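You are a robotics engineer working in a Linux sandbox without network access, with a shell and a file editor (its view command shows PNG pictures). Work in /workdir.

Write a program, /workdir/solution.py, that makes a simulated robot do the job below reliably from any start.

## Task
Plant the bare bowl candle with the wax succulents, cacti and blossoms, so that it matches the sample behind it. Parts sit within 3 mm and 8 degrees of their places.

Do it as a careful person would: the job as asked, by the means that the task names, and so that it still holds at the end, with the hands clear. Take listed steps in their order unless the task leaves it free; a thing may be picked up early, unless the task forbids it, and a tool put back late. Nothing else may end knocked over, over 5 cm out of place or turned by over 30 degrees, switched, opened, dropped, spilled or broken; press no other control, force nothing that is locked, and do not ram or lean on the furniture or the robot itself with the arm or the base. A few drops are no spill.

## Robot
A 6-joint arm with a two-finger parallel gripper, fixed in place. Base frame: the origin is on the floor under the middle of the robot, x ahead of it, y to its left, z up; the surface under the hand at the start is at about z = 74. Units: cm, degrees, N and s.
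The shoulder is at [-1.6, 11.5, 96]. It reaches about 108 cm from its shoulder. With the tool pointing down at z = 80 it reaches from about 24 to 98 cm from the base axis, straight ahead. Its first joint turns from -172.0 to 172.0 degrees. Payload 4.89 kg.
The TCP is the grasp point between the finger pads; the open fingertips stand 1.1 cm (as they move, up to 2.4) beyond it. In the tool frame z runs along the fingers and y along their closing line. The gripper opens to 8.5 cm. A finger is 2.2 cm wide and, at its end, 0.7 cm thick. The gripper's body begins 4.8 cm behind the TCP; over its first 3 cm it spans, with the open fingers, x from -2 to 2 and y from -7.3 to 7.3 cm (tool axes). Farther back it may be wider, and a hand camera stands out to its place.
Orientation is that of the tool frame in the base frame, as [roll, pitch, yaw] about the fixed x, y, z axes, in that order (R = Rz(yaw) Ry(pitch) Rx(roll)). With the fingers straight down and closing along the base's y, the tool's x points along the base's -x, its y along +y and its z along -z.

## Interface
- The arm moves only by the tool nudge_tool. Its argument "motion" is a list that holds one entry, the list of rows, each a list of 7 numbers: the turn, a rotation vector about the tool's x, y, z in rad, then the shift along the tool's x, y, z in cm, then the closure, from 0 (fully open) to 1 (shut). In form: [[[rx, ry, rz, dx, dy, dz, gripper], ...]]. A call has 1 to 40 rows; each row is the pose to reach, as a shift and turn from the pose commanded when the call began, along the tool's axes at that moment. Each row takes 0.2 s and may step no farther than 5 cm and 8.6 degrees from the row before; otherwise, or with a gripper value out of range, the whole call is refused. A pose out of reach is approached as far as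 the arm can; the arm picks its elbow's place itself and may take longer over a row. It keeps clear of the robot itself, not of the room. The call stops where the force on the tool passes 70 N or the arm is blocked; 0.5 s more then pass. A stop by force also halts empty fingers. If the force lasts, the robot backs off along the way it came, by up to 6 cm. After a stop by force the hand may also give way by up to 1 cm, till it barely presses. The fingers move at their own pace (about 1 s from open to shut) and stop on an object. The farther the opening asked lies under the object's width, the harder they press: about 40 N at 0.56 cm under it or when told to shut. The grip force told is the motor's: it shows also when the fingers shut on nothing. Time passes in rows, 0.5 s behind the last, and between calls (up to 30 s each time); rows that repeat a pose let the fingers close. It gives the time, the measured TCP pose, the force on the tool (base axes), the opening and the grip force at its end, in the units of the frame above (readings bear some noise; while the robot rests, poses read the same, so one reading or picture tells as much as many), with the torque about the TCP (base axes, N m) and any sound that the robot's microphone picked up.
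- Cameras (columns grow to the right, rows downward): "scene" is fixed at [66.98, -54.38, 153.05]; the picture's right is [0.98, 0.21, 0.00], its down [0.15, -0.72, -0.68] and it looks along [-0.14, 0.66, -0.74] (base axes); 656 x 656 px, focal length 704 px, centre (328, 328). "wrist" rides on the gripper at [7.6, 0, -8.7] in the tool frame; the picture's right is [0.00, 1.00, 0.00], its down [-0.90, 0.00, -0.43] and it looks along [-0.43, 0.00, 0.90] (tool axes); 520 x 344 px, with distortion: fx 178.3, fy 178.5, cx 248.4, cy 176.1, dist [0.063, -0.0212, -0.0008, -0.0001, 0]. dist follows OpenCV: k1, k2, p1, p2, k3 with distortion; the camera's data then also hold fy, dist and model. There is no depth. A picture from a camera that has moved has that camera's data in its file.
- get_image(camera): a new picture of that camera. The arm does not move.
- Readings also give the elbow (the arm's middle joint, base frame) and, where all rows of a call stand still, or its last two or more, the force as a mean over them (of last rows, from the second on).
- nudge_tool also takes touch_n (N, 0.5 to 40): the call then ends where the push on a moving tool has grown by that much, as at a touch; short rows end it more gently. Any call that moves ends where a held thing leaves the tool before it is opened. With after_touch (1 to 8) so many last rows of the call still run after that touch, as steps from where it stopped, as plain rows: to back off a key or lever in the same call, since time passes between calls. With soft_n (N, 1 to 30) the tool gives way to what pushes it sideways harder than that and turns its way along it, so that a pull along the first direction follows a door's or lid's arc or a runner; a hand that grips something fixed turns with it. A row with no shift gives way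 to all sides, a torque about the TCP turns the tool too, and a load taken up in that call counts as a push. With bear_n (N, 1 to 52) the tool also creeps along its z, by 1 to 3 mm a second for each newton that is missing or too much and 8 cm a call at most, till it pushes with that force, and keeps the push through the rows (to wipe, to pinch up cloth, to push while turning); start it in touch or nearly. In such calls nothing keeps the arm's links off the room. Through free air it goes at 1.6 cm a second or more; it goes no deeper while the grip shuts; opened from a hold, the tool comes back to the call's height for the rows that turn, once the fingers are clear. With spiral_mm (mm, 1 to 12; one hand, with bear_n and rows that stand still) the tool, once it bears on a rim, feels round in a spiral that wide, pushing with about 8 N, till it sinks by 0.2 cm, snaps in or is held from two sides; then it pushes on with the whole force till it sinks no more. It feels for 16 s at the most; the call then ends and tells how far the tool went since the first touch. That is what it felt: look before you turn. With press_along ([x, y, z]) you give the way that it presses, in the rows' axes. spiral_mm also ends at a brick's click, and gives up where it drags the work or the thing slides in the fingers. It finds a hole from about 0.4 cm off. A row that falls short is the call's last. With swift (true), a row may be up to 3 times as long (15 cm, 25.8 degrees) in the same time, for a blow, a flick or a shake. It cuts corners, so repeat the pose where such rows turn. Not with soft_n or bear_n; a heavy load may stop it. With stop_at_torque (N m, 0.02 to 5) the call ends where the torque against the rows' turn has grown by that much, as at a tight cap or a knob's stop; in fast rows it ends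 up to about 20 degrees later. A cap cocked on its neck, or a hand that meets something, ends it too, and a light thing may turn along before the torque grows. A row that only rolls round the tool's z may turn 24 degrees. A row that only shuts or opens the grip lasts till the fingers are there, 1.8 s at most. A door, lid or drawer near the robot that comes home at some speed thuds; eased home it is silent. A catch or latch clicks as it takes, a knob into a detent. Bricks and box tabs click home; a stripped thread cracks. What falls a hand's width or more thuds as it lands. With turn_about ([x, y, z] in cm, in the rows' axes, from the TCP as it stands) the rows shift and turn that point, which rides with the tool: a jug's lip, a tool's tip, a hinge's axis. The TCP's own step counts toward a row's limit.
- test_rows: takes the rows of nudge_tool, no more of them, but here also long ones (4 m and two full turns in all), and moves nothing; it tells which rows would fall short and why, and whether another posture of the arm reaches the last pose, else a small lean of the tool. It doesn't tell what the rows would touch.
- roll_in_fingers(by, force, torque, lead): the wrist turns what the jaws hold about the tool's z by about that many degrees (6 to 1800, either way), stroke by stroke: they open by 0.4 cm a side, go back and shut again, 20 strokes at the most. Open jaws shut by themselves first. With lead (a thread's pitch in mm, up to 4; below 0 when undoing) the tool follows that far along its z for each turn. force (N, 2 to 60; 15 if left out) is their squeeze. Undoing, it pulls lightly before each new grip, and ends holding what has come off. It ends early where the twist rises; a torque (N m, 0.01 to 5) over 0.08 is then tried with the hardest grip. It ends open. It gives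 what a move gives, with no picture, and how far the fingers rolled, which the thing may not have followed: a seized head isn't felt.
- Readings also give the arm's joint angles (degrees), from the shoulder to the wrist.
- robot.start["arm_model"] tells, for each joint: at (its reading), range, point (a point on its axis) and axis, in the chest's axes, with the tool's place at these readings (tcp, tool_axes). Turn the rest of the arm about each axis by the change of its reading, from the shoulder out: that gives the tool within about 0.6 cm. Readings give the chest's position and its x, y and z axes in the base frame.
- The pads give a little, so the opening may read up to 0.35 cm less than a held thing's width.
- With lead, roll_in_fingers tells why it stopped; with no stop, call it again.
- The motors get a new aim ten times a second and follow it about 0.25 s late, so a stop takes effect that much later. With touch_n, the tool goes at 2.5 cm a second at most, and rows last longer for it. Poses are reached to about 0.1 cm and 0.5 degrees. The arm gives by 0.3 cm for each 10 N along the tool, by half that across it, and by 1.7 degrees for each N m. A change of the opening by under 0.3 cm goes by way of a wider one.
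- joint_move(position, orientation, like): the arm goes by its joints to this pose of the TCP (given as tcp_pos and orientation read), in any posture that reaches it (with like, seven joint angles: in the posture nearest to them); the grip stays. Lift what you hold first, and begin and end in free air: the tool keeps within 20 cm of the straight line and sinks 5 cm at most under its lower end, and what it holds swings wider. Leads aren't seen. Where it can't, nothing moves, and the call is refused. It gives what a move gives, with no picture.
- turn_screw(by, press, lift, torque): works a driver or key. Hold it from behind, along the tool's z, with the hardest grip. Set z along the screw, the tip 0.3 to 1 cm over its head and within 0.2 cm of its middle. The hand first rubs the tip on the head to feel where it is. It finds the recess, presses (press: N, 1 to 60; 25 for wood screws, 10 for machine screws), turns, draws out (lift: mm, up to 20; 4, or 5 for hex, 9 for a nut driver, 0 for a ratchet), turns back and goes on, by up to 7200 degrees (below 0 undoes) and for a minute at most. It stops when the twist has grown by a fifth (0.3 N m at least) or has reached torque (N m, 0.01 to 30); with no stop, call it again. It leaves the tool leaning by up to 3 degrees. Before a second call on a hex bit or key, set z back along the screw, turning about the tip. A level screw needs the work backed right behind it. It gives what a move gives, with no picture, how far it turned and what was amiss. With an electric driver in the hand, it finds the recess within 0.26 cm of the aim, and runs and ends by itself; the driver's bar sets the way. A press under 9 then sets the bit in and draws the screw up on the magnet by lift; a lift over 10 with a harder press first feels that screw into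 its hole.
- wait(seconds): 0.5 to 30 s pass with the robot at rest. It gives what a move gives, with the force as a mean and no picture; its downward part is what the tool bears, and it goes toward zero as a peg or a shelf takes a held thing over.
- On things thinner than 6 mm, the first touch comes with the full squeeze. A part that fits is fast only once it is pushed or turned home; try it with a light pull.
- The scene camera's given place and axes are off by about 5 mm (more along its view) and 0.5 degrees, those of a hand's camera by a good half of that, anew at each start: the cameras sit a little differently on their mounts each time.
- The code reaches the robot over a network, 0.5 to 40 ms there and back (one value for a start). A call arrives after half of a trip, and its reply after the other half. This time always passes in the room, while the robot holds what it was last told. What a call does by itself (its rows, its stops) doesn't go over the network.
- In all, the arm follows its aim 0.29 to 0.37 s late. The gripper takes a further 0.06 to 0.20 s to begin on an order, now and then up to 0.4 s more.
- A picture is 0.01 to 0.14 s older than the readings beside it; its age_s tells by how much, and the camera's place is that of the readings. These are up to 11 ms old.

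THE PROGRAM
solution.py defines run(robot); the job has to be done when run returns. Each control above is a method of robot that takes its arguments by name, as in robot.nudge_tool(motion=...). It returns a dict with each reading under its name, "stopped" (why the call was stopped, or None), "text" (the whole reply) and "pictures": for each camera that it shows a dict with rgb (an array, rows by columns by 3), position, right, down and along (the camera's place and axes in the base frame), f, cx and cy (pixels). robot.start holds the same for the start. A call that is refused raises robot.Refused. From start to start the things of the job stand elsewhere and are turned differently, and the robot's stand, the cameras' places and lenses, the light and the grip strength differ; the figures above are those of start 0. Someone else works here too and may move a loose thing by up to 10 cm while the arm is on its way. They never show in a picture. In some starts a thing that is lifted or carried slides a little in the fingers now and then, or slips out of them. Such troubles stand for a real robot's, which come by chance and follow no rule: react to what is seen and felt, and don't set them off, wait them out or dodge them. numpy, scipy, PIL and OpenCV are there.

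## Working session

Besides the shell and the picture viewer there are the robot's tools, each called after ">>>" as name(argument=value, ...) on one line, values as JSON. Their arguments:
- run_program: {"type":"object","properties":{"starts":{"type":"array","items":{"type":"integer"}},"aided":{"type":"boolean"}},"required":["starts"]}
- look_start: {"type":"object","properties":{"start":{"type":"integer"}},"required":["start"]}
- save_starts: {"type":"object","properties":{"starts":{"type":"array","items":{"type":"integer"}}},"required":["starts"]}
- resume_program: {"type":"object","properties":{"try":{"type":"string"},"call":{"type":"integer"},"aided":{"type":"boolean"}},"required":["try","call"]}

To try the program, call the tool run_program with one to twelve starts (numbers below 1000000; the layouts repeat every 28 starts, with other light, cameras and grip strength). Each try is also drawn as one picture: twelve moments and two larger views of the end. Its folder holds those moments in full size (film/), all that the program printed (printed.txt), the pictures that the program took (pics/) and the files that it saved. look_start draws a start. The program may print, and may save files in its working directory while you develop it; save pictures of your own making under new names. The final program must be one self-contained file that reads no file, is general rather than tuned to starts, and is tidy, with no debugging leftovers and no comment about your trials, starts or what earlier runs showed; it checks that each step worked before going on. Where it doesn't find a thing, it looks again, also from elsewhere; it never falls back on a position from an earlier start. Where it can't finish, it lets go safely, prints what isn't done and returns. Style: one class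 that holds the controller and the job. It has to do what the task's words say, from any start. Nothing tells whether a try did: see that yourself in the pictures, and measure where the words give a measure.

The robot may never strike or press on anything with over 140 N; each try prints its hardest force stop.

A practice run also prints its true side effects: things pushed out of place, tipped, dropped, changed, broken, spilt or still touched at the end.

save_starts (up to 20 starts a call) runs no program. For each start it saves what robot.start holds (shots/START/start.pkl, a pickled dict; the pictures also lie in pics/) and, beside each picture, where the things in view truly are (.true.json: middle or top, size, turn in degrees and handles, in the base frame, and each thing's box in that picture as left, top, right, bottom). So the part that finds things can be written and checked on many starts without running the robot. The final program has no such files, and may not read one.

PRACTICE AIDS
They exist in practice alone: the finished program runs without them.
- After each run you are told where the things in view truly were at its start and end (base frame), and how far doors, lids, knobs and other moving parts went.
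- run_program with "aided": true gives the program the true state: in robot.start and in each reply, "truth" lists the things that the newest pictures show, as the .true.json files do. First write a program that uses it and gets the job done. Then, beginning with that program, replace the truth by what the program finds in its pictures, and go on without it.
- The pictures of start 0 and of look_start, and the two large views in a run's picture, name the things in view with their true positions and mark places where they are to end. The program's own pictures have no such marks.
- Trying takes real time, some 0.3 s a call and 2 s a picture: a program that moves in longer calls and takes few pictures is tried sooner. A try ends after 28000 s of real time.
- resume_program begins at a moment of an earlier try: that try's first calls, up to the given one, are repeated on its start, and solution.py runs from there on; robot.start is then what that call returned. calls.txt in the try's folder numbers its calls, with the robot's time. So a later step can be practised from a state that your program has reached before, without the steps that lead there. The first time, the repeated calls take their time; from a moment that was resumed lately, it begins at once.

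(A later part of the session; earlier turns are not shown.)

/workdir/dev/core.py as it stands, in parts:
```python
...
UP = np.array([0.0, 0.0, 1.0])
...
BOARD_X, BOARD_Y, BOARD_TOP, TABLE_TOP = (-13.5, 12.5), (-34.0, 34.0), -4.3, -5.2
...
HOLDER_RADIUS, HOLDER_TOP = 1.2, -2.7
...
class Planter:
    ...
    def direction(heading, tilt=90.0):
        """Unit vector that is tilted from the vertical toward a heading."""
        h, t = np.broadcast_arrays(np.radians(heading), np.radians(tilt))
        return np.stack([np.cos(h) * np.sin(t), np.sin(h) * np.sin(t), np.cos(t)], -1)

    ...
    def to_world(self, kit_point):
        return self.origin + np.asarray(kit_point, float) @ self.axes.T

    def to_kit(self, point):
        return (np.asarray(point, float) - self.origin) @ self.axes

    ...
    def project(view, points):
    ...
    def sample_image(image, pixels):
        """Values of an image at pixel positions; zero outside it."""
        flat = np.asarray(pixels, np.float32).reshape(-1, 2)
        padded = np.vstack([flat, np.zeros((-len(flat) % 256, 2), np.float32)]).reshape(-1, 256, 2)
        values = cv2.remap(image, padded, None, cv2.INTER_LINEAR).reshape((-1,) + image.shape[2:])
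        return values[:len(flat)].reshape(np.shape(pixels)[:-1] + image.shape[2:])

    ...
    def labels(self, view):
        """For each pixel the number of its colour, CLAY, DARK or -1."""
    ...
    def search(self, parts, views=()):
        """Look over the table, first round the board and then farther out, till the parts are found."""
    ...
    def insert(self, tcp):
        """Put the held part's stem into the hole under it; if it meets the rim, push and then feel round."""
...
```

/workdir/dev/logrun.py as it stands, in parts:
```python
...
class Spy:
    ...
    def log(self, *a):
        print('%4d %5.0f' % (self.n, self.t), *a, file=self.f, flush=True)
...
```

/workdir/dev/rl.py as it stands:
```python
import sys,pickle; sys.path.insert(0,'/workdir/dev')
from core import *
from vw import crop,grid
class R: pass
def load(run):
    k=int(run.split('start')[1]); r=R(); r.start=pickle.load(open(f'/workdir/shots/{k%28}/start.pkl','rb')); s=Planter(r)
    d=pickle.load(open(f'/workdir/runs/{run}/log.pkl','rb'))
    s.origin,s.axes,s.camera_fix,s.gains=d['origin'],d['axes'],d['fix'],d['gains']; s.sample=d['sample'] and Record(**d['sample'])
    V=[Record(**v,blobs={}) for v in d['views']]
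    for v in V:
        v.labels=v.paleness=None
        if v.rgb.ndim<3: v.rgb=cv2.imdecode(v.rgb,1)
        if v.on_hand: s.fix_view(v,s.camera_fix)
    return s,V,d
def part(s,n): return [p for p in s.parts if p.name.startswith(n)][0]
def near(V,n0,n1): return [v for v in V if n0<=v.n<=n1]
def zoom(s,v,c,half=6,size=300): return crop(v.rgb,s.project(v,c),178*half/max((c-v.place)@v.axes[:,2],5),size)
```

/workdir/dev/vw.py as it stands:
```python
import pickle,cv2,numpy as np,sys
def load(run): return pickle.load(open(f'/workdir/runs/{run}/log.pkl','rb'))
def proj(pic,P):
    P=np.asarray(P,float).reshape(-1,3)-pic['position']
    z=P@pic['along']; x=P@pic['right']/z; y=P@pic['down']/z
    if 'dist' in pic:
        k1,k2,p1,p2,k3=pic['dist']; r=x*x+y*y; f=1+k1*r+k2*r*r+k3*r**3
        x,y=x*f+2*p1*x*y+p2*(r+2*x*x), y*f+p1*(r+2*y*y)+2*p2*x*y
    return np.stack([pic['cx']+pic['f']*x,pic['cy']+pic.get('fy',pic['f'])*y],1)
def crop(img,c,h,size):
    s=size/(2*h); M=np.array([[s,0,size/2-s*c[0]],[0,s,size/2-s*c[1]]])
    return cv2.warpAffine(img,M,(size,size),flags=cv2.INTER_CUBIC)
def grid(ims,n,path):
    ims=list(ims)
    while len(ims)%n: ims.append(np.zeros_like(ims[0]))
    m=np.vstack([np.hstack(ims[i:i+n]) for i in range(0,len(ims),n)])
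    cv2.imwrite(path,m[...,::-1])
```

>>> run_program(starts=[301,302,305,308,309,312,313,315], aided=true)

```text
start 301: the program ran to its end; ended at 229 s after 144 calls; force stops 0; side effects: none; picture: runs/015_start301/film.png
truly, at the start (base frame, cm): green wax succulent middle [72.6, -23.4, 76.7], turned -6.0 degrees; purple wax succulent middle [68.3, 16.0, 77.0], turned -90.0 degrees; teal wax succulent middle [68.3, -27.0, 77.0], turned -90.0 degrees; pink wax ball cactus middle [65.5, 33.4, 77.0], turned 21.0 degrees; yellow wax succulent middle [60.3, 16.0, 77.0], turned -90.0 degrees; orange wax ball cactus middle [62.3, -34.1, 77.9], turned 97.0 degrees; red wax succulent middle [85.4, 29.9, 75.9], turned -32.0 degrees; blue wax succulent middle [60.3, -18.0, 77.1], turned -90.0 degrees; green wax column cactus middle [85.2, 21.2, 78.6], turned 1.0 degrees; pink wax blossom middle [76.3, 16.0, 76.7], turned -90.0 degrees; white wax blossom middle [60.3, -27.0, 76.7], turned -90.0 degrees; bare bowl candle middle [67.8, -1.0, 77.3], turned -90.0 degrees; bowl candle board middle [67.3, -1.0, 75.4], turned -90.0 degrees
truly, at the end (base frame, cm): green wax succulent middle [72.6, -23.4, 76.7], turned -6.0 degrees; purple wax succulent middle [68.3, 16.0, 77.0], turned -90.0 degrees; teal wax succulent middle [68.3, -27.0, 77.0], turned -90.0 degrees; pink wax ball cactus middle [65.5, 33.4, 77.0], turned 21.0 degrees; yellow wax succulent middle [60.3, 16.0, 77.0], turned -90.0 degrees; orange wax ball cactus middle [62.3, -34.1, 77.9], turned 97.0 degrees; red wax succulent middle [103.6, 30.1, 75.8], turned -32.0 degrees; blue wax succulent middle [60.3, -18.0, 77.1], turned -90.0 degrees; green wax column cactus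 middle [85.2, 21.2, 78.6], turned 1.0 degrees; pink wax blossom middle [48.9, 6.6, 74.5], turned -60.0 degrees; white wax blossom middle [79.4, -0.6, 75.3], turned -90.0 degrees; bare bowl candle middle [67.8, -1.0, 77.3], turned -90.0 degrees; bowl candle board middle [67.3, -1.0, 75.4], turned -90.0 degrees; sample bowl candle middle [92.8, -5.3, 81.7], turned -91.0 degrees

start 302: the program ran to its end; ended at 408 s after 238 calls; force stops 0; side effects: none; picture: runs/015_start302/film.png
truly, at the start (base frame, cm): green wax succulent middle [73.3, -23.0, 77.1], turned -90.0 degrees; purple wax succulent middle [73.3, 11.0, 77.0], turned -90.0 degrees; teal wax succulent middle [73.3, -32.0, 77.0], turned -90.0 degrees; pink wax ball cactus middle [68.7, 29.1, 77.0], turned -110.0 degrees; yellow wax succulent middle [66.7, 10.1, 77.0], turned -173.0 degrees; orange wax ball cactus middle [90.1, -24.6, 77.0], turned -50.0 degrees; red wax succulent middle [81.3, 20.0, 77.1], turned -90.0 degrees; blue wax succulent middle [65.3, -23.0, 77.1], turned -90.0 degrees; green wax column cactus middle [86.4, 20.4, 78.6], turned 177.0 degrees; pink wax blossom middle [81.3, 11.0, 76.7], turned -90.0 degrees; white wax blossom middle [65.3, -32.0, 76.7], turned -90.0 degrees
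truly, at the end (base frame, cm): green wax succulent middle [73.3, -23.0, 77.1], turned -90.0 degrees; purple wax succulent middle [73.3, 11.0, 77.0], turned -90.0 degrees; teal wax succulent middle [73.3, -32.0, 77.0], turned -90.0 degrees; pink wax ball cactus middle [68.7, 29.1, 77.0], turned -110.0 degrees; yellow wax succulent middle [66.7, 10.0, 77.0], turned -172.0 degrees; orange wax ball cactus middle [90.1, -24.6, 77.0], turned -50.0 degrees; red wax succulent middle [81.3, 20.0, 77.1], turned -90.0 degrees; blue wax succulent middle [65.3, -23.0, 77.1], turned -90.0 degrees; green wax column cactus middle [86.4, 20.4, 78.6], turned 177.0 degrees; pink wax blossom middle [75.4, -14.2, 80.0], turned -80.0 degrees; white wax blossom middle [67.9, -12.4, 79.7], turned 37.0 degrees; bare bowl candle middle [72.8, -6.0, 77.3], turned -90.0 degrees; sample bowl candle middle [99.3, -5.0, 81.7], turned -87.0 degrees; bowl candle board middle [72.3, -6.0, 75.4], turned -90.0 degrees

start 305: the program ran to its end; ended at 418 s after 238 calls; force stops 0; side effects: none; picture: runs/015_start305/film.png
truly, at the start (base frame, cm): green wax succulent middle [73.3, -18.0, 77.1], turned -90.0 degrees; purple wax succulent middle [73.3, 16.0, 77.0], turned -90.0 degrees; teal wax succulent middle [73.3, -27.0, 77.0], turned -90.0 degrees; pink wax ball cactus middle [64.1, 28.5, 77.9], turned 17.0 degrees; yellow wax succulent middle [65.3, 16.0, 77.0], turned -90.0 degrees; orange wax ball cactus middle [56.9, -18.5, 77.0], turned 17.0 degrees; red wax succulent middle [79.4, 22.5, 76.7], turned -109.0 degrees; blue wax succulent middle [63.0, -16.6, 76.2], turned -116.0 degrees; green wax column cactus middle [57.8, 9.2, 78.6], turned -112.0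 degrees; pink wax blossom middle [81.3, 16.0, 76.7], turned -90.0 degrees; white wax blossom middle [65.3, -27.0, 76.7], turned -90.0 degrees; bare bowl candle middle [72.8, -1.0, 77.3], turned -90.0 degrees; bowl candle board middle [72.3, -1.0, 75.4], turned -90.0 degrees
truly, at the end (base frame, cm): green wax succulent middle [72.9, -18.0, 77.1], turned -90.0 degrees; purple wax succulent middle [73.1, 16.0, 77.0], turned -90.0 degrees; teal wax succulent middle [72.9, -27.0, 77.0], turned -90.0 degrees; pink wax ball cactus middle [64.0, 28.5, 77.9], turned 16.0 degrees; yellow wax succulent middle [65.1, 16.0, 77.0], turned -90.0 degrees; orange wax ball cactus middle [56.9, -18.5, 77.0], turned 17.0 degrees; red wax succulent middle [79.3, 22.4, 76.7], turned -109.0 degrees; blue wax succulent middle [62.4, -17.1, 76.2], turned -120.0 degrees; green wax column cactus middle [57.8, 9.2, 78.6], turned -112.0 degrees; pink wax blossom middle [65.5, 20.6, 75.3], turned -126.0 degrees; white wax blossom middle [66.8, -4.3, 79.7], turned 114.0 degrees; sample bowl candle middle [98.5, 3.2, 81.7], turned -96.0 degrees; bare bowl candle middle [72.5, -1.0, 77.3], turned -90.0 degrees; bowl candle board middle [72.0, -1.0, 75.4], turned -90.0 degrees

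start 308: the program ran to its end; ended at 420 s after 238 calls; force stops 0; side effects: none; picture: runs/015_start308/film.png
truly, at the start (base frame, cm): green wax succulent middle [63.3, -13.0, 77.1], turned -90.0 degrees; purple wax succulent middle [63.3, 21.0, 77.0], turned -90.0 degrees; teal wax succulent middle [63.3, -22.0, 77.0], turned -90.0 degrees; pink wax ball cactus middle [47.2, 4.9, 77.0], turned -30.0 degrees; yellow wax succulent middle [55.3, 21.0, 77.0], turned -90.0 degrees; orange wax ball cactus middle [43.5, -20.6, 75.6], turned -35.0 degrees; red wax succulent middle [67.0, 24.5, 76.7], turned -22.0 degrees; blue wax succulent middle [53.1, -11.1, 76.2], turned 13.0 degrees; green wax column cactus middle [79.6, 28.9, 78.6], turned -75.0 degrees; pink wax blossom middle [71.3, 21.0, 76.7], turned -90.0 degrees; white wax blossom middle [55.3, -22.0, 76.7], turned -90.0 degrees
truly, at the end (base frame, cm): green wax succulent middle [63.3, -13.0, 77.1], turned -90.0 degrees; purple wax succulent middle [63.3, 21.0, 77.0], turned -90.0 degrees; teal wax succulent middle [63.3, -22.0, 77.0], turned -90.0 degrees; pink wax ball cactus middle [47.2, 4.9, 77.0], turned -30.0 degrees; yellow wax succulent middle [55.3, 21.0, 77.0], turned -90.0 degrees; orange wax ball cactus middle [43.5, -20.6, 75.6], turned -35.0 degrees; red wax succulent middle [67.0, 24.5, 76.7], turned -22.0 degrees; blue wax succulent middle [53.1, -11.1, 76.2], turned 13.0 degrees; green wax column cactus middle [79.6, 28.9, 78.6], turned -75.0 degrees; pink wax blossom middle [72.3, -2.2, 75.3], turned -79.0 degrees; white wax blossom middle [61.4, 9.3, 79.7], turned 61.0 degrees; bare bowl candle middle [62.8, 4.0, 77.3], turned -90.0 degrees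; bowl candle board middle [62.3, 4.0, 75.4], turned -90.0 degrees; sample bowl candle middle [88.3, 11.8, 81.7], turned -93.0 degrees

start 309: the program ran to its end; ended at 241 s after 146 calls; force stops 0; side effects: none; picture: runs/015_start309/film.png
truly, at the start (base frame, cm): green wax succulent middle [63.3, -13.0, 77.1], turned -90.0 degrees; purple wax succulent middle [63.3, 21.0, 77.0], turned -90.0 degrees; teal wax succulent middle [64.5, -19.5, 76.2], turned 85.0 degrees; pink wax ball cactus middle [76.9, 35.5, 77.0], turned 136.0 degrees; yellow wax succulent middle [55.3, 21.0, 77.0], turned -90.0 degrees; orange wax ball cactus middle [71.8, -19.2, 77.9], turned -132.0 degrees; red wax succulent middle [77.9, 24.6, 75.8], turned 66.0 degrees; blue wax succulent middle [55.3, -13.0, 77.1], turned -90.0 degrees; green wax column cactus middle [64.2, 39.9, 78.6], turned 158.0 degrees; pink wax blossom middle [71.3, 21.0, 76.7], turned -90.0 degrees; white wax blossom middle [55.3, -22.0, 76.7], turned -90.0 degrees
truly, at the end (base frame, cm): green wax succulent middle [63.3, -13.0, 77.1], turned -90.0 degrees; purple wax succulent middle [63.3, 21.0, 77.0], turned -90.0 degrees; teal wax succulent middle [64.5, -19.5, 76.2], turned 85.0 degrees; pink wax ball cactus middle [76.9, 35.5, 77.0], turned 136.0 degrees; yellow wax succulent middle [55.3, 21.0, 77.0], turned -90.0 degrees; orange wax ball cactus middle [71.8, -19.2, 77.9], turned -132.0 degrees; red wax succulent middle [77.9, 24.6, 75.8], turned 66.0 degrees; blue wax succulent middle [55.3, -13.0, 77.1], turned -90.0 degrees; green wax column cactus middle [64.2, 39.9, 78.6], turned 158.0 degrees; pink wax blossom middle [56.0, -8.3, 75.3], turned -53.0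 degrees; white wax blossom middle [51.8, 2.4, 75.3], turned -63.0 degrees; bare bowl candle middle [62.8, 4.0, 77.3], turned -90.0 degrees; bowl candle board middle [62.3, 4.0, 75.4], turned -90.0 degrees

start 312: the program ran to its end; ended at 431 s after 238 calls; force stops 0; side effects: none; picture: runs/015_start312/film.png
truly, at the start (base frame, cm): green wax succulent middle [63.3, -23.0, 77.1], turned -90.0 degrees; purple wax succulent middle [63.3, 11.0, 77.0], turned -90.0 degrees; teal wax succulent middle [63.3, -32.0, 77.0], turned -90.0 degrees; pink wax ball cactus middle [77.4, 27.4, 77.0], turned -166.0 degrees; yellow wax succulent middle [55.3, 11.0, 77.0], turned -90.0 degrees; orange wax ball cactus middle [55.0, -38.9, 77.9], turned 91.0 degrees; red wax succulent middle [71.3, 20.0, 77.1], turned -90.0 degrees; blue wax succulent middle [55.3, -23.0, 77.1], turned -90.0 degrees; green wax column cactus middle [67.0, 29.3, 78.6], turned -115.0 degrees; pink wax blossom middle [71.3, 11.0, 76.7], turned -90.0 degrees; white wax blossom middle [55.3, -32.0, 76.7], turned -90.0 degrees; bare bowl candle middle [62.8, -6.0, 77.3], turned -90.0 degrees; bowl candle board middle [62.3, -6.0, 75.4], turned -90.0 degrees; sample bowl candle middle [89.2, 2.7, 81.7], turned -90.0 degrees
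truly, at the end (base frame, cm): green wax succulent middle [63.3, -23.0, 77.1], turned -90.0 degrees; purple wax succulent middle [63.3, 11.0, 77.0], turned -90.0 degrees; teal wax succulent middle [63.3, -32.0, 77.0], turned -90.0 degrees; pink wax ball cactus middle [77.4, 27.4, 77.0], turned -166.0 degrees; yellow wax succulent middle [55.3, 11.0, 77.0], turned -90.0 degrees; orange wax ball cactus middle [55.0, -38.9, 77.9], turned 91.0 degrees; red wax succulent middle [71.3, 20.0, 77.1], turned -90.0 degrees; blue wax succulent middle [55.3, -23.0, 77.1], turned -90.0 degrees; green wax column cactus middle [67.0, 29.3, 78.6], turned -115.0 degrees; pink wax blossom middle [65.9, -16.7, 75.3], turned -135.0 degrees; white wax blossom middle [65.0, -7.8, 79.7], turned 104.0 degrees; bare bowl candle middle [62.8, -6.0, 77.3], turned -90.0 degrees; bowl candle board middle [62.3, -6.0, 75.4], turned -90.0 degrees; sample bowl candle middle [89.2, 2.7, 81.7], turned -90.0 degrees

start 313: the program ran to its end; ended at 403 s after 238 calls; force stops 0; side effects: none; picture: runs/015_start313/film.png
truly, at the start (base frame, cm): green wax succulent middle [68.3, -3.0, 77.1], turned -90.0 degrees; purple wax succulent middle [68.3, 31.0, 77.0], turned -90.0 degrees; teal wax succulent middle [68.3, -12.0, 77.0], turned -90.0 degrees; pink wax ball cactus middle [63.7, 37.6, 77.9], turned -73.0 degrees; yellow wax succulent middle [57.8, 29.8, 76.2], turned -78.0 degrees; orange wax ball cactus middle [64.7, -17.6, 77.9], turned -25.0 degrees; red wax succulent middle [76.3, 40.0, 77.1], turned -90.0 degrees; blue wax succulent middle [60.3, -3.0, 77.1], turned -90.0 degrees; green wax column cactus middle [51.8, 21.6, 78.6], turned 149.0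 degrees; pink wax blossom middle [76.3, 31.0, 76.7], turned -90.0 degrees; white wax blossom middle [60.3, -12.0, 76.7], turned -90.0 degrees; bare bowl candle middle [67.8, 14.0, 77.3], turned -90.0 degrees; bowl candle board middle [67.3, 14.0, 75.4], turned -90.0 degrees
truly, at the end (base frame, cm): green wax succulent middle [68.3, -3.0, 77.1], turned -90.0 degrees; purple wax succulent middle [68.3, 31.0, 77.0], turned -90.0 degrees; teal wax succulent middle [68.3, -12.0, 77.0], turned -90.0 degrees; pink wax ball cactus middle [63.7, 37.6, 77.9], turned -73.0 degrees; yellow wax succulent middle [57.8, 29.8, 76.2], turned -78.0 degrees; orange wax ball cactus middle [64.7, -17.6, 77.9], turned -25.0 degrees; red wax succulent middle [76.3, 40.0, 77.1], turned -90.0 degrees; blue wax succulent middle [60.3, -3.0, 77.1], turned -90.0 degrees; green wax column cactus middle [51.8, 21.6, 78.6], turned 149.0 degrees; pink wax blossom middle [66.9, 1.2, 75.3], turned -113.0 degrees; white wax blossom middle [62.9, 15.6, 79.7], turned 53.0 degrees; bare bowl candle middle [67.8, 14.0, 77.3], turned -90.0 degrees; sample bowl candle middle [93.3, 11.8, 81.7], turned -91.0 degrees; bowl candle board middle [67.3, 14.0, 75.4], turned -90.0 degrees

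start 315: the program ran to its end; ended at 414 s after 238 calls; force stops 0; side effects: none; picture: runs/015_start315/film.png
truly, at the start (base frame, cm): green wax succulent middle [63.3, -13.0, 77.1], turned -90.0 degrees; purple wax succulent middle [63.3, 21.0, 77.0], turned -90.0 degrees; teal wax succulent middle [63.3, -22.0, 77.0], turned -90.0 degrees; pink wax ball cactus middle [51.7, 29.5, 77.9], turned 57.0 degrees; yellow wax succulent middle [55.3, 21.0, 77.0], turned -90.0 degrees; orange wax ball cactus middle [72.2, -22.0, 77.9], turned -2.0 degrees; red wax succulent middle [71.3, 30.0, 77.1], turned -90.0 degrees; blue wax succulent middle [55.3, -13.0, 77.1], turned -90.0 degrees; green wax column cactus middle [57.8, 26.6, 76.4], turned 102.0 degrees; pink wax blossom middle [71.3, 21.0, 76.7], turned -90.0 degrees; white wax blossom middle [55.3, -22.0, 76.7], turned -90.0 degrees; bare bowl candle middle [62.8, 4.0, 77.3], turned -90.0 degrees; bowl candle board middle [62.3, 4.0, 75.4], turned -90.0 degrees
truly, at the end (base frame, cm): green wax succulent middle [63.3, -13.0, 77.1], turned -90.0 degrees; purple wax succulent middle [63.3, 21.0, 77.0], turned -90.0 degrees; teal wax succulent middle [63.3, -22.0, 77.0], turned -90.0 degrees; pink wax ball cactus middle [51.7, 29.5, 77.9], turned 57.0 degrees; yellow wax succulent middle [55.3, 21.0, 77.0], turned -90.0 degrees; orange wax ball cactus middle [72.2, -22.0, 77.9], turned -2.0 degrees; red wax succulent middle [71.3, 30.0, 77.1], turned -90.0 degrees; blue wax succulent middle [55.3, -13.0, 77.1], turned -90.0 degrees; green wax column cactus middle [57.6, 27.4, 76.4], turned 102.0 degrees; pink wax blossom middle [67.7, 20.1, 75.3], turned 96.0 degrees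; white wax blossom middle [62.0, 0.8, 79.7], turned -165.0 degrees; bare bowl candle middle [62.8, 4.0, 77.3], turned -90.0 degrees; bowl candle board middle [62.3, 4.0, 75.4], turned -90.0 degrees; sample bowl candle middle [88.8, -1.2, 81.7], turned -91.0 degrees
```

```bash
cd /workdir; for r in runs/015_*; do echo == $r; grep 'CASE\|no room' $r/log.txt | cut -c11-100; done; ls -la runs/015_*/log.pkl
```

```text
== runs/015_start301
 CASE pink blossom 29 True [0.0, -2.6, 0.45] 0
 CASE white blossom 37 True [11.59, 0.46, -3.95] 180
 no room white blossom
 CASE pink blossom 45 True [-19.2, -2.38, -4.75] 0
 no room white blossom
 no room white blossom
 CASE pink blossom 53 False [-18.94, 7.52, -4.75] 0
 no room white blossom
 no room white blossom
== runs/015_start302
 CASE pink blossom 18 True [-2.83, -1.32, 0.51] 0
 CASE white blossom 26 True [9.77, 5.67, -3.89] 0
 CASE white blossom 34 True [-7.23, 11.88, -3.89] 0
 CASE pink blossom 42 True [-17.74, -15.22, -4.69] 0
 CASE white blossom 50 True [-0.63, -2.62, 0.51] 0
 CASE white blossom 58 True [-1.43, 7.18, 0.51] 0
 CASE pink blossom 66 True [2.57, -8.22, 0.81] 12
 CASE white blossom 74 True [-17.24, -12.12, -4.69] 0
 CASE white blossom 82 True [-4.93, -6.42, 0.51] 0
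== runs/015_start305
 CASE pink blossom 18 True [3.66, 4.2, 0.48] 0
 CASE white blossom 26 True [-6.91, -4.84, 0.78] 12
 CASE white blossom 34 True [-6.06, -18.73, -3.12] 59
 CASE pink blossom 42 True [-19.3, 20.22, -4.72] 0
 CASE white blossom 50 True [0.98, -2.51, 1.28] 90
 CASE white blossom 58 True [-8.18, -13.74, -3.92] 180
 CASE pink blossom 66 True [-7.31, 21.56, -3.92] 180
 CASE white blossom 74 True [-19.23, 28.22, -4.72] 0
 CASE white blossom 82 True [-5.91, -3.33, 0.48] 0
== runs/015_start308
 CASE pink blossom 18 True [3.84, -0.53, 0.49] 0
 CASE white blossom 26 True [5.2, -22.13, -3.91] 0
 CASE white blossom 34 True [-2.08, -11.52, -3.91] 0
 CASE pink blossom 42 True [-21.59, -19.18, -4.71] 0
 CASE white blossom 50 True [5.03, -6.03, 0.49] 0
 CASE white blossom 58 True [-0.26, -4.12, 0.49] 0
 CASE pink blossom 66 True [9.53, -6.24, -3.91] 180
 CASE white blossom 74 True [-22.24, 8.72, -4.71] 0
 CASE white blossom 82 True [-1.35, 5.28, 0.49] 0
== runs/015_start309
 CASE pink blossom 18 True [4.78, -5.58, 0.54] 0
 CASE white blossom 26 True [-1.16, 4.5, 0.54] 0
 CASE white blossom 34 True [-10.94, -1.63, -3.86] 180
 CASE pink blossom 42 True [-16.47, 6.95, -4.66] 0
 no room white blossom
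 no room white blossom
 CASE pink blossom 50 True [-6.7, -12.32, -3.86] 0
 no room white blossom
 no room white blossom
== runs/015_start312
 CASE pink blossom 18 True [-2.41, 1.52, 0.5] 0
 CASE white blossom 26 True [-10.05, -26.27, -3.9] 180
 CASE white blossom 34 True [-5.29, 19.42, -3.9] 180
 CASE pink blossom 42 True [-21.74, -19.26, -4.8] 180
 CASE white blossom 50 True [4.28, -3.99, 0.5] 180
 CASE white blossom 58 True [-9.94, -25.07, -3.9] 180
 CASE pink blossom 66 True [3.07, -10.69, -3.9] 0
 CASE white blossom 74 True [-16.82, -3.16, -4.8] 180
 CASE white blossom 82 True [2.18, -1.79, 0.5] 180
== runs/015_start313
 CASE pink blossom 18 True [2.34, 0.64, 0.5] 0
 CASE white blossom 26 True [1.35, -4.46, 0.5] 0
 CASE white blossom 34 True [8.36, -11.35, -3.9] 0
 CASE pink blossom 42 True [-22.22, -25.49, -4.7] 0
 CASE white blossom 50 True [4.55, -3.65, 0.5] 0
 CASE white blossom 58 True [-2.17, 5.34, 0.5] 0
 CASE pink blossom 66 True [-0.84, -12.76, -3.9] 0
 CASE white blossom 74 True [-14.93, -23.18, -4.7] 0
 CASE white blossom 82 True [-4.86, 1.63, 0.5] 0
== runs/015_start315
 CASE pink blossom 18 True [2.9, -2.96, 0.5] 0
 CASE white blossom 26 True [5.1, 5.34, 0.5] 0
 CASE white blossom 34 True [7.0, -11.26, -3.9] 0
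 CASE pink blossom 42 True [-15.3, -13.26, -4.7] 0
 CASE white blossom 50 True [-5.0, -5.46, 0.5] 0
 CASE white blossom 58 True [8.2, -14.07, -3.9] 0
 CASE pink blossom 66 True [4.9, 16.14, -3.9] 0
 CASE white blossom 74 True [-18.1, 14.04, -4.7] 0
 CASE white blossom 82 True [-0.8, -3.16, 0.5] 0
-rw-r--r-- 1 agent agent  9804981 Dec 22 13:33 runs/015_start301/log.pkl
-rw-r--r-- 1 agent agent 15167657 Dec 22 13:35 runs/015_start302/log.pkl
-rw-r--r-- 1 agent agent 15221449 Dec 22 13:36 runs/015_start305/log.pkl
-rw-r--r-- 1 agent agent 15159762 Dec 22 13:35 runs/015_start308/log.pkl
-rw-r--r-- 1 agent agent  9432402 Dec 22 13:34 runs/015_start309/log.pkl
-rw-r--r-- 1 agent agent 14778160 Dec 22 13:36 runs/015_start312/log.pkl
-rw-r--r-- 1 agent agent 15540936 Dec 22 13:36 runs/015_start313/log.pkl
-rw-r--r-- 1 agent agent 14884434 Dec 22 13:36 runs/015_start315/log.pkl
```

```bash
cd /workdir && cat > dev/bl.py <<'E'
import sys,glob,re; sys.path.insert(0,'/workdir/dev')
from rl import *
def cases(prefix='015'):
    for f in sorted(glob.glob(f'/workdir/runs/{prefix}_*/log.txt')):
        run=f.split('/')[-2]; s,V,d=load(run)
        for l in open(f):
            m=re.search(r'CASE (\w+ blossom) (\d+) ',l)
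            if m:
                n=int(m[2]); t=V[n+2].truth[m[1]]
                yield Record(run=run,s=s,name=m[1],close=V[n:n+3],far=V[n+3:n+6],scene=V[n-1],c=np.array(t['centre'],float),tilt=t['tilt'],truth=V[n+2].truth,V=V)
E
cat > /tmp/a.py <<'E'
import sys; sys.path.insert(0,'/workdir/dev')
from bl import *
C=list(cases()); ims=[]
sel=[c for c in C if c.tilt>5]+[c for c in C if c.tilt==0 and c.name[0]=='w'][::6]
for c in sel:
    for v in c.close:
        im=zoom(c.s,v,c.c,3.2,150); cv2.putText(im,'%s %d'%(c.run[-3:],c.tilt),(2,12),0,.4,(255,0,0)); ims.append(im)
grid(ims,9,'/workdir/pics/bl.png'); print(len(sel))
E
python3 /tmp/a.py
```

```text
21
```

View /workdir/pics/bl.png

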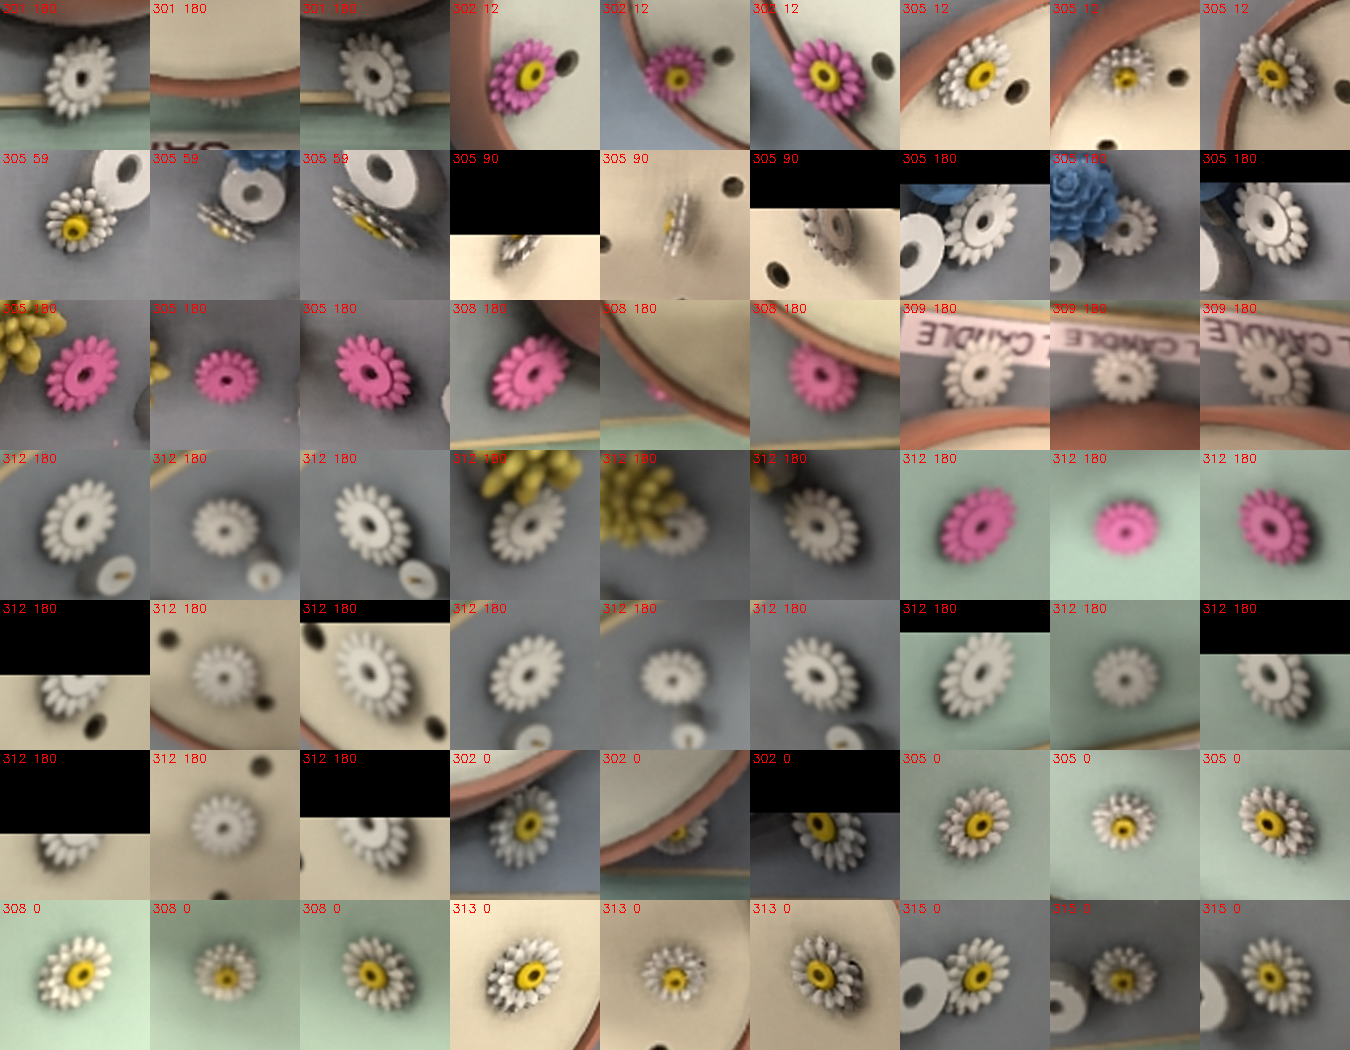

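```bash
cd /workdir && cat > /tmp/a.py <<'E'
import sys; sys.path.insert(0,'/workdir/dev')
from bl import *
C=list(cases())
def ch(s,views,P):
    out=[]
    for v in views:
        s.labels(v); t=cv2.GaussianBlur(v.tint,(0,0),0.8); x=s.sample_image(t,s.project(v,P)).reshape(-1,3); x=x[x.min(1)>0.15]; out.append(x)
    x=np.vstack(out)
    if len(x)<3: return '-'
    S=x.sum(1); a=(x[:,0]-x[:,2])/S; b=(2*x[:,1]-x[:,0]-x[:,2])/S
    f=lambda z:'%d/%d/%d'%tuple(np.percentile(z*1000,[15,50,85]))
    return f'w {f(a)} g {f(b)} v {np.median(x.max(1)):.2f}'
last=None
for c in C:
    s=c.s; ring=s.direction(np.arange(0,360,10))
    if c.run!=last:
        last=c.run; V=[v for v in c.V[:18] if v.on_hand]
        print(c.run,'wax',ch(s,V,s.origin+3.6*ring),'| board',ch(s,V,s.to_world([[x,y,BOARD_TOP] for x in(-3.5,4.5) for y in (-30,-21.5,21.5,30)])),'| table',ch(s,V,s.to_world([[x,y,TABLE_TOP] for x in(-22,-30) for y in range(-30,31,5)])))
        print('    holder',ch(s,V,s.to_world([8.5,-17,HOLDER_TOP])+0.85*ring))
    if c.name[0]=='w' and c.tilt in(0,180) and (c.tilt or np.random.rand()<.4): print('    ',c.tilt,np.round(s.to_kit(c.c)[2]),ch(s,c.close,c.c+0.85*ring+0.2*UP))
E
python3 /tmp/a.py
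```

```text
015_start301 wax w 39/46/51 g 20/23/27 v 0.90 | board w -38/-32/-15 g -10/-4/42 v 0.57 | table w -30/-28/-26 g 57/62/66 v 0.88
    holder w -3/0/3 g 6/8/10 v 0.86
     180 -4.0 w 17/32/143 g -32/4/12 v 0.53
015_start302 wax w 41/47/52 g 18/22/25 v 0.83 | board w -37/-33/-28 g -11/-3/0 v 0.56 | table w -29/-27/-25 g 55/61/64 v 0.81
    holder w -1/0/3 g 4/7/9 v 0.80
     0 -4.0 w 17/24/35 g 1/7/11 v 0.50
     0 -5.0 w 10/17/30 g 8/12/15 v 0.62
015_start305 wax w 32/43/51 g 19/24/27 v 0.85 | board w -37/-31/-26 g -12/-3/0 v 0.57 | table w -30/-27/-26 g 55/60/64 v 0.85
    holder w -7/-4/0 g 5/7/13 v 0.85
     180 -4.0 w 0/8/15 g -6/5/9 v 0.64
     0 0.0 w 10/18/39 g 7/10/16 v 0.69
015_start308 wax w 33/44/50 g 19/24/29 v 0.88 | board w -38/-34/-28 g -9/-2/2 v 0.61 | table w -30/-28/-26 g 57/60/65 v 0.85
    holder w -7/-3/0 g 5/7/11 v 0.85
     0 -4.0 w 12/35/50 g 8/12/18 v 0.63
     0 0.0 w 11/20/39 g 7/11/14 v 0.66
015_start309 wax w 3/40/50 g 19/26/53 v 0.86 | board w -37/-33/-30 g -7/-3/1 v 0.61 | table w -32/-30/-28 g 57/60/63 v 0.86
    holder w -8/-5/1 g 4/7/14 v 0.83
     180 -4.0 w 10/16/29 g 0/4/7 v 0.62
015_start312 wax w 42/48/52 g 19/22/26 v 0.76 | board w -38/-32/-27 g -10/-3/1 v 0.50 | table w -30/-28/-26 g 57/62/66 v 0.73
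    holder w -5/-2/0 g 5/7/10 v 0.75
     180 -4.0 w 7/12/15 g 1/5/8 v 0.67
     180 -4.0 w 21/28/70 g -5/5/28 v 0.48
     180 0.0 w 9/14/18 g 4/7/9 v 0.66
     180 -4.0 w 9/10/13 g 3/5/8 v 0.68
     180 -5.0 w 8/12/20 g 0/5/8 v 0.59
     180 0.0 w 10/15/18 g 2/5/8 v 0.65
015_start313 wax w 29/43/50 g 20/25/31 v 0.89 | board w -38/-31/-25 g -14/-7/2 v 0.56 | table w -31/-29/-27 g 58/62/67 v 0.84
    holder w -7/-5/0 g 6/8/11 v 0.88
     0 0.0 w 10/18/34 g 9/12/15 v 0.65
     0 -4.0 w 10/20/40 g 9/12/21 v 0.65
015_start315 wax w 42/48/51 g 18/21/25 v 0.69 | board w -38/-34/-27 g -12/-2/1 v 0.45 | table w -31/-29/-27 g 57/62/65 v 0.66
    holder w -3/-1/2 g 3/5/7 v 0.68
```

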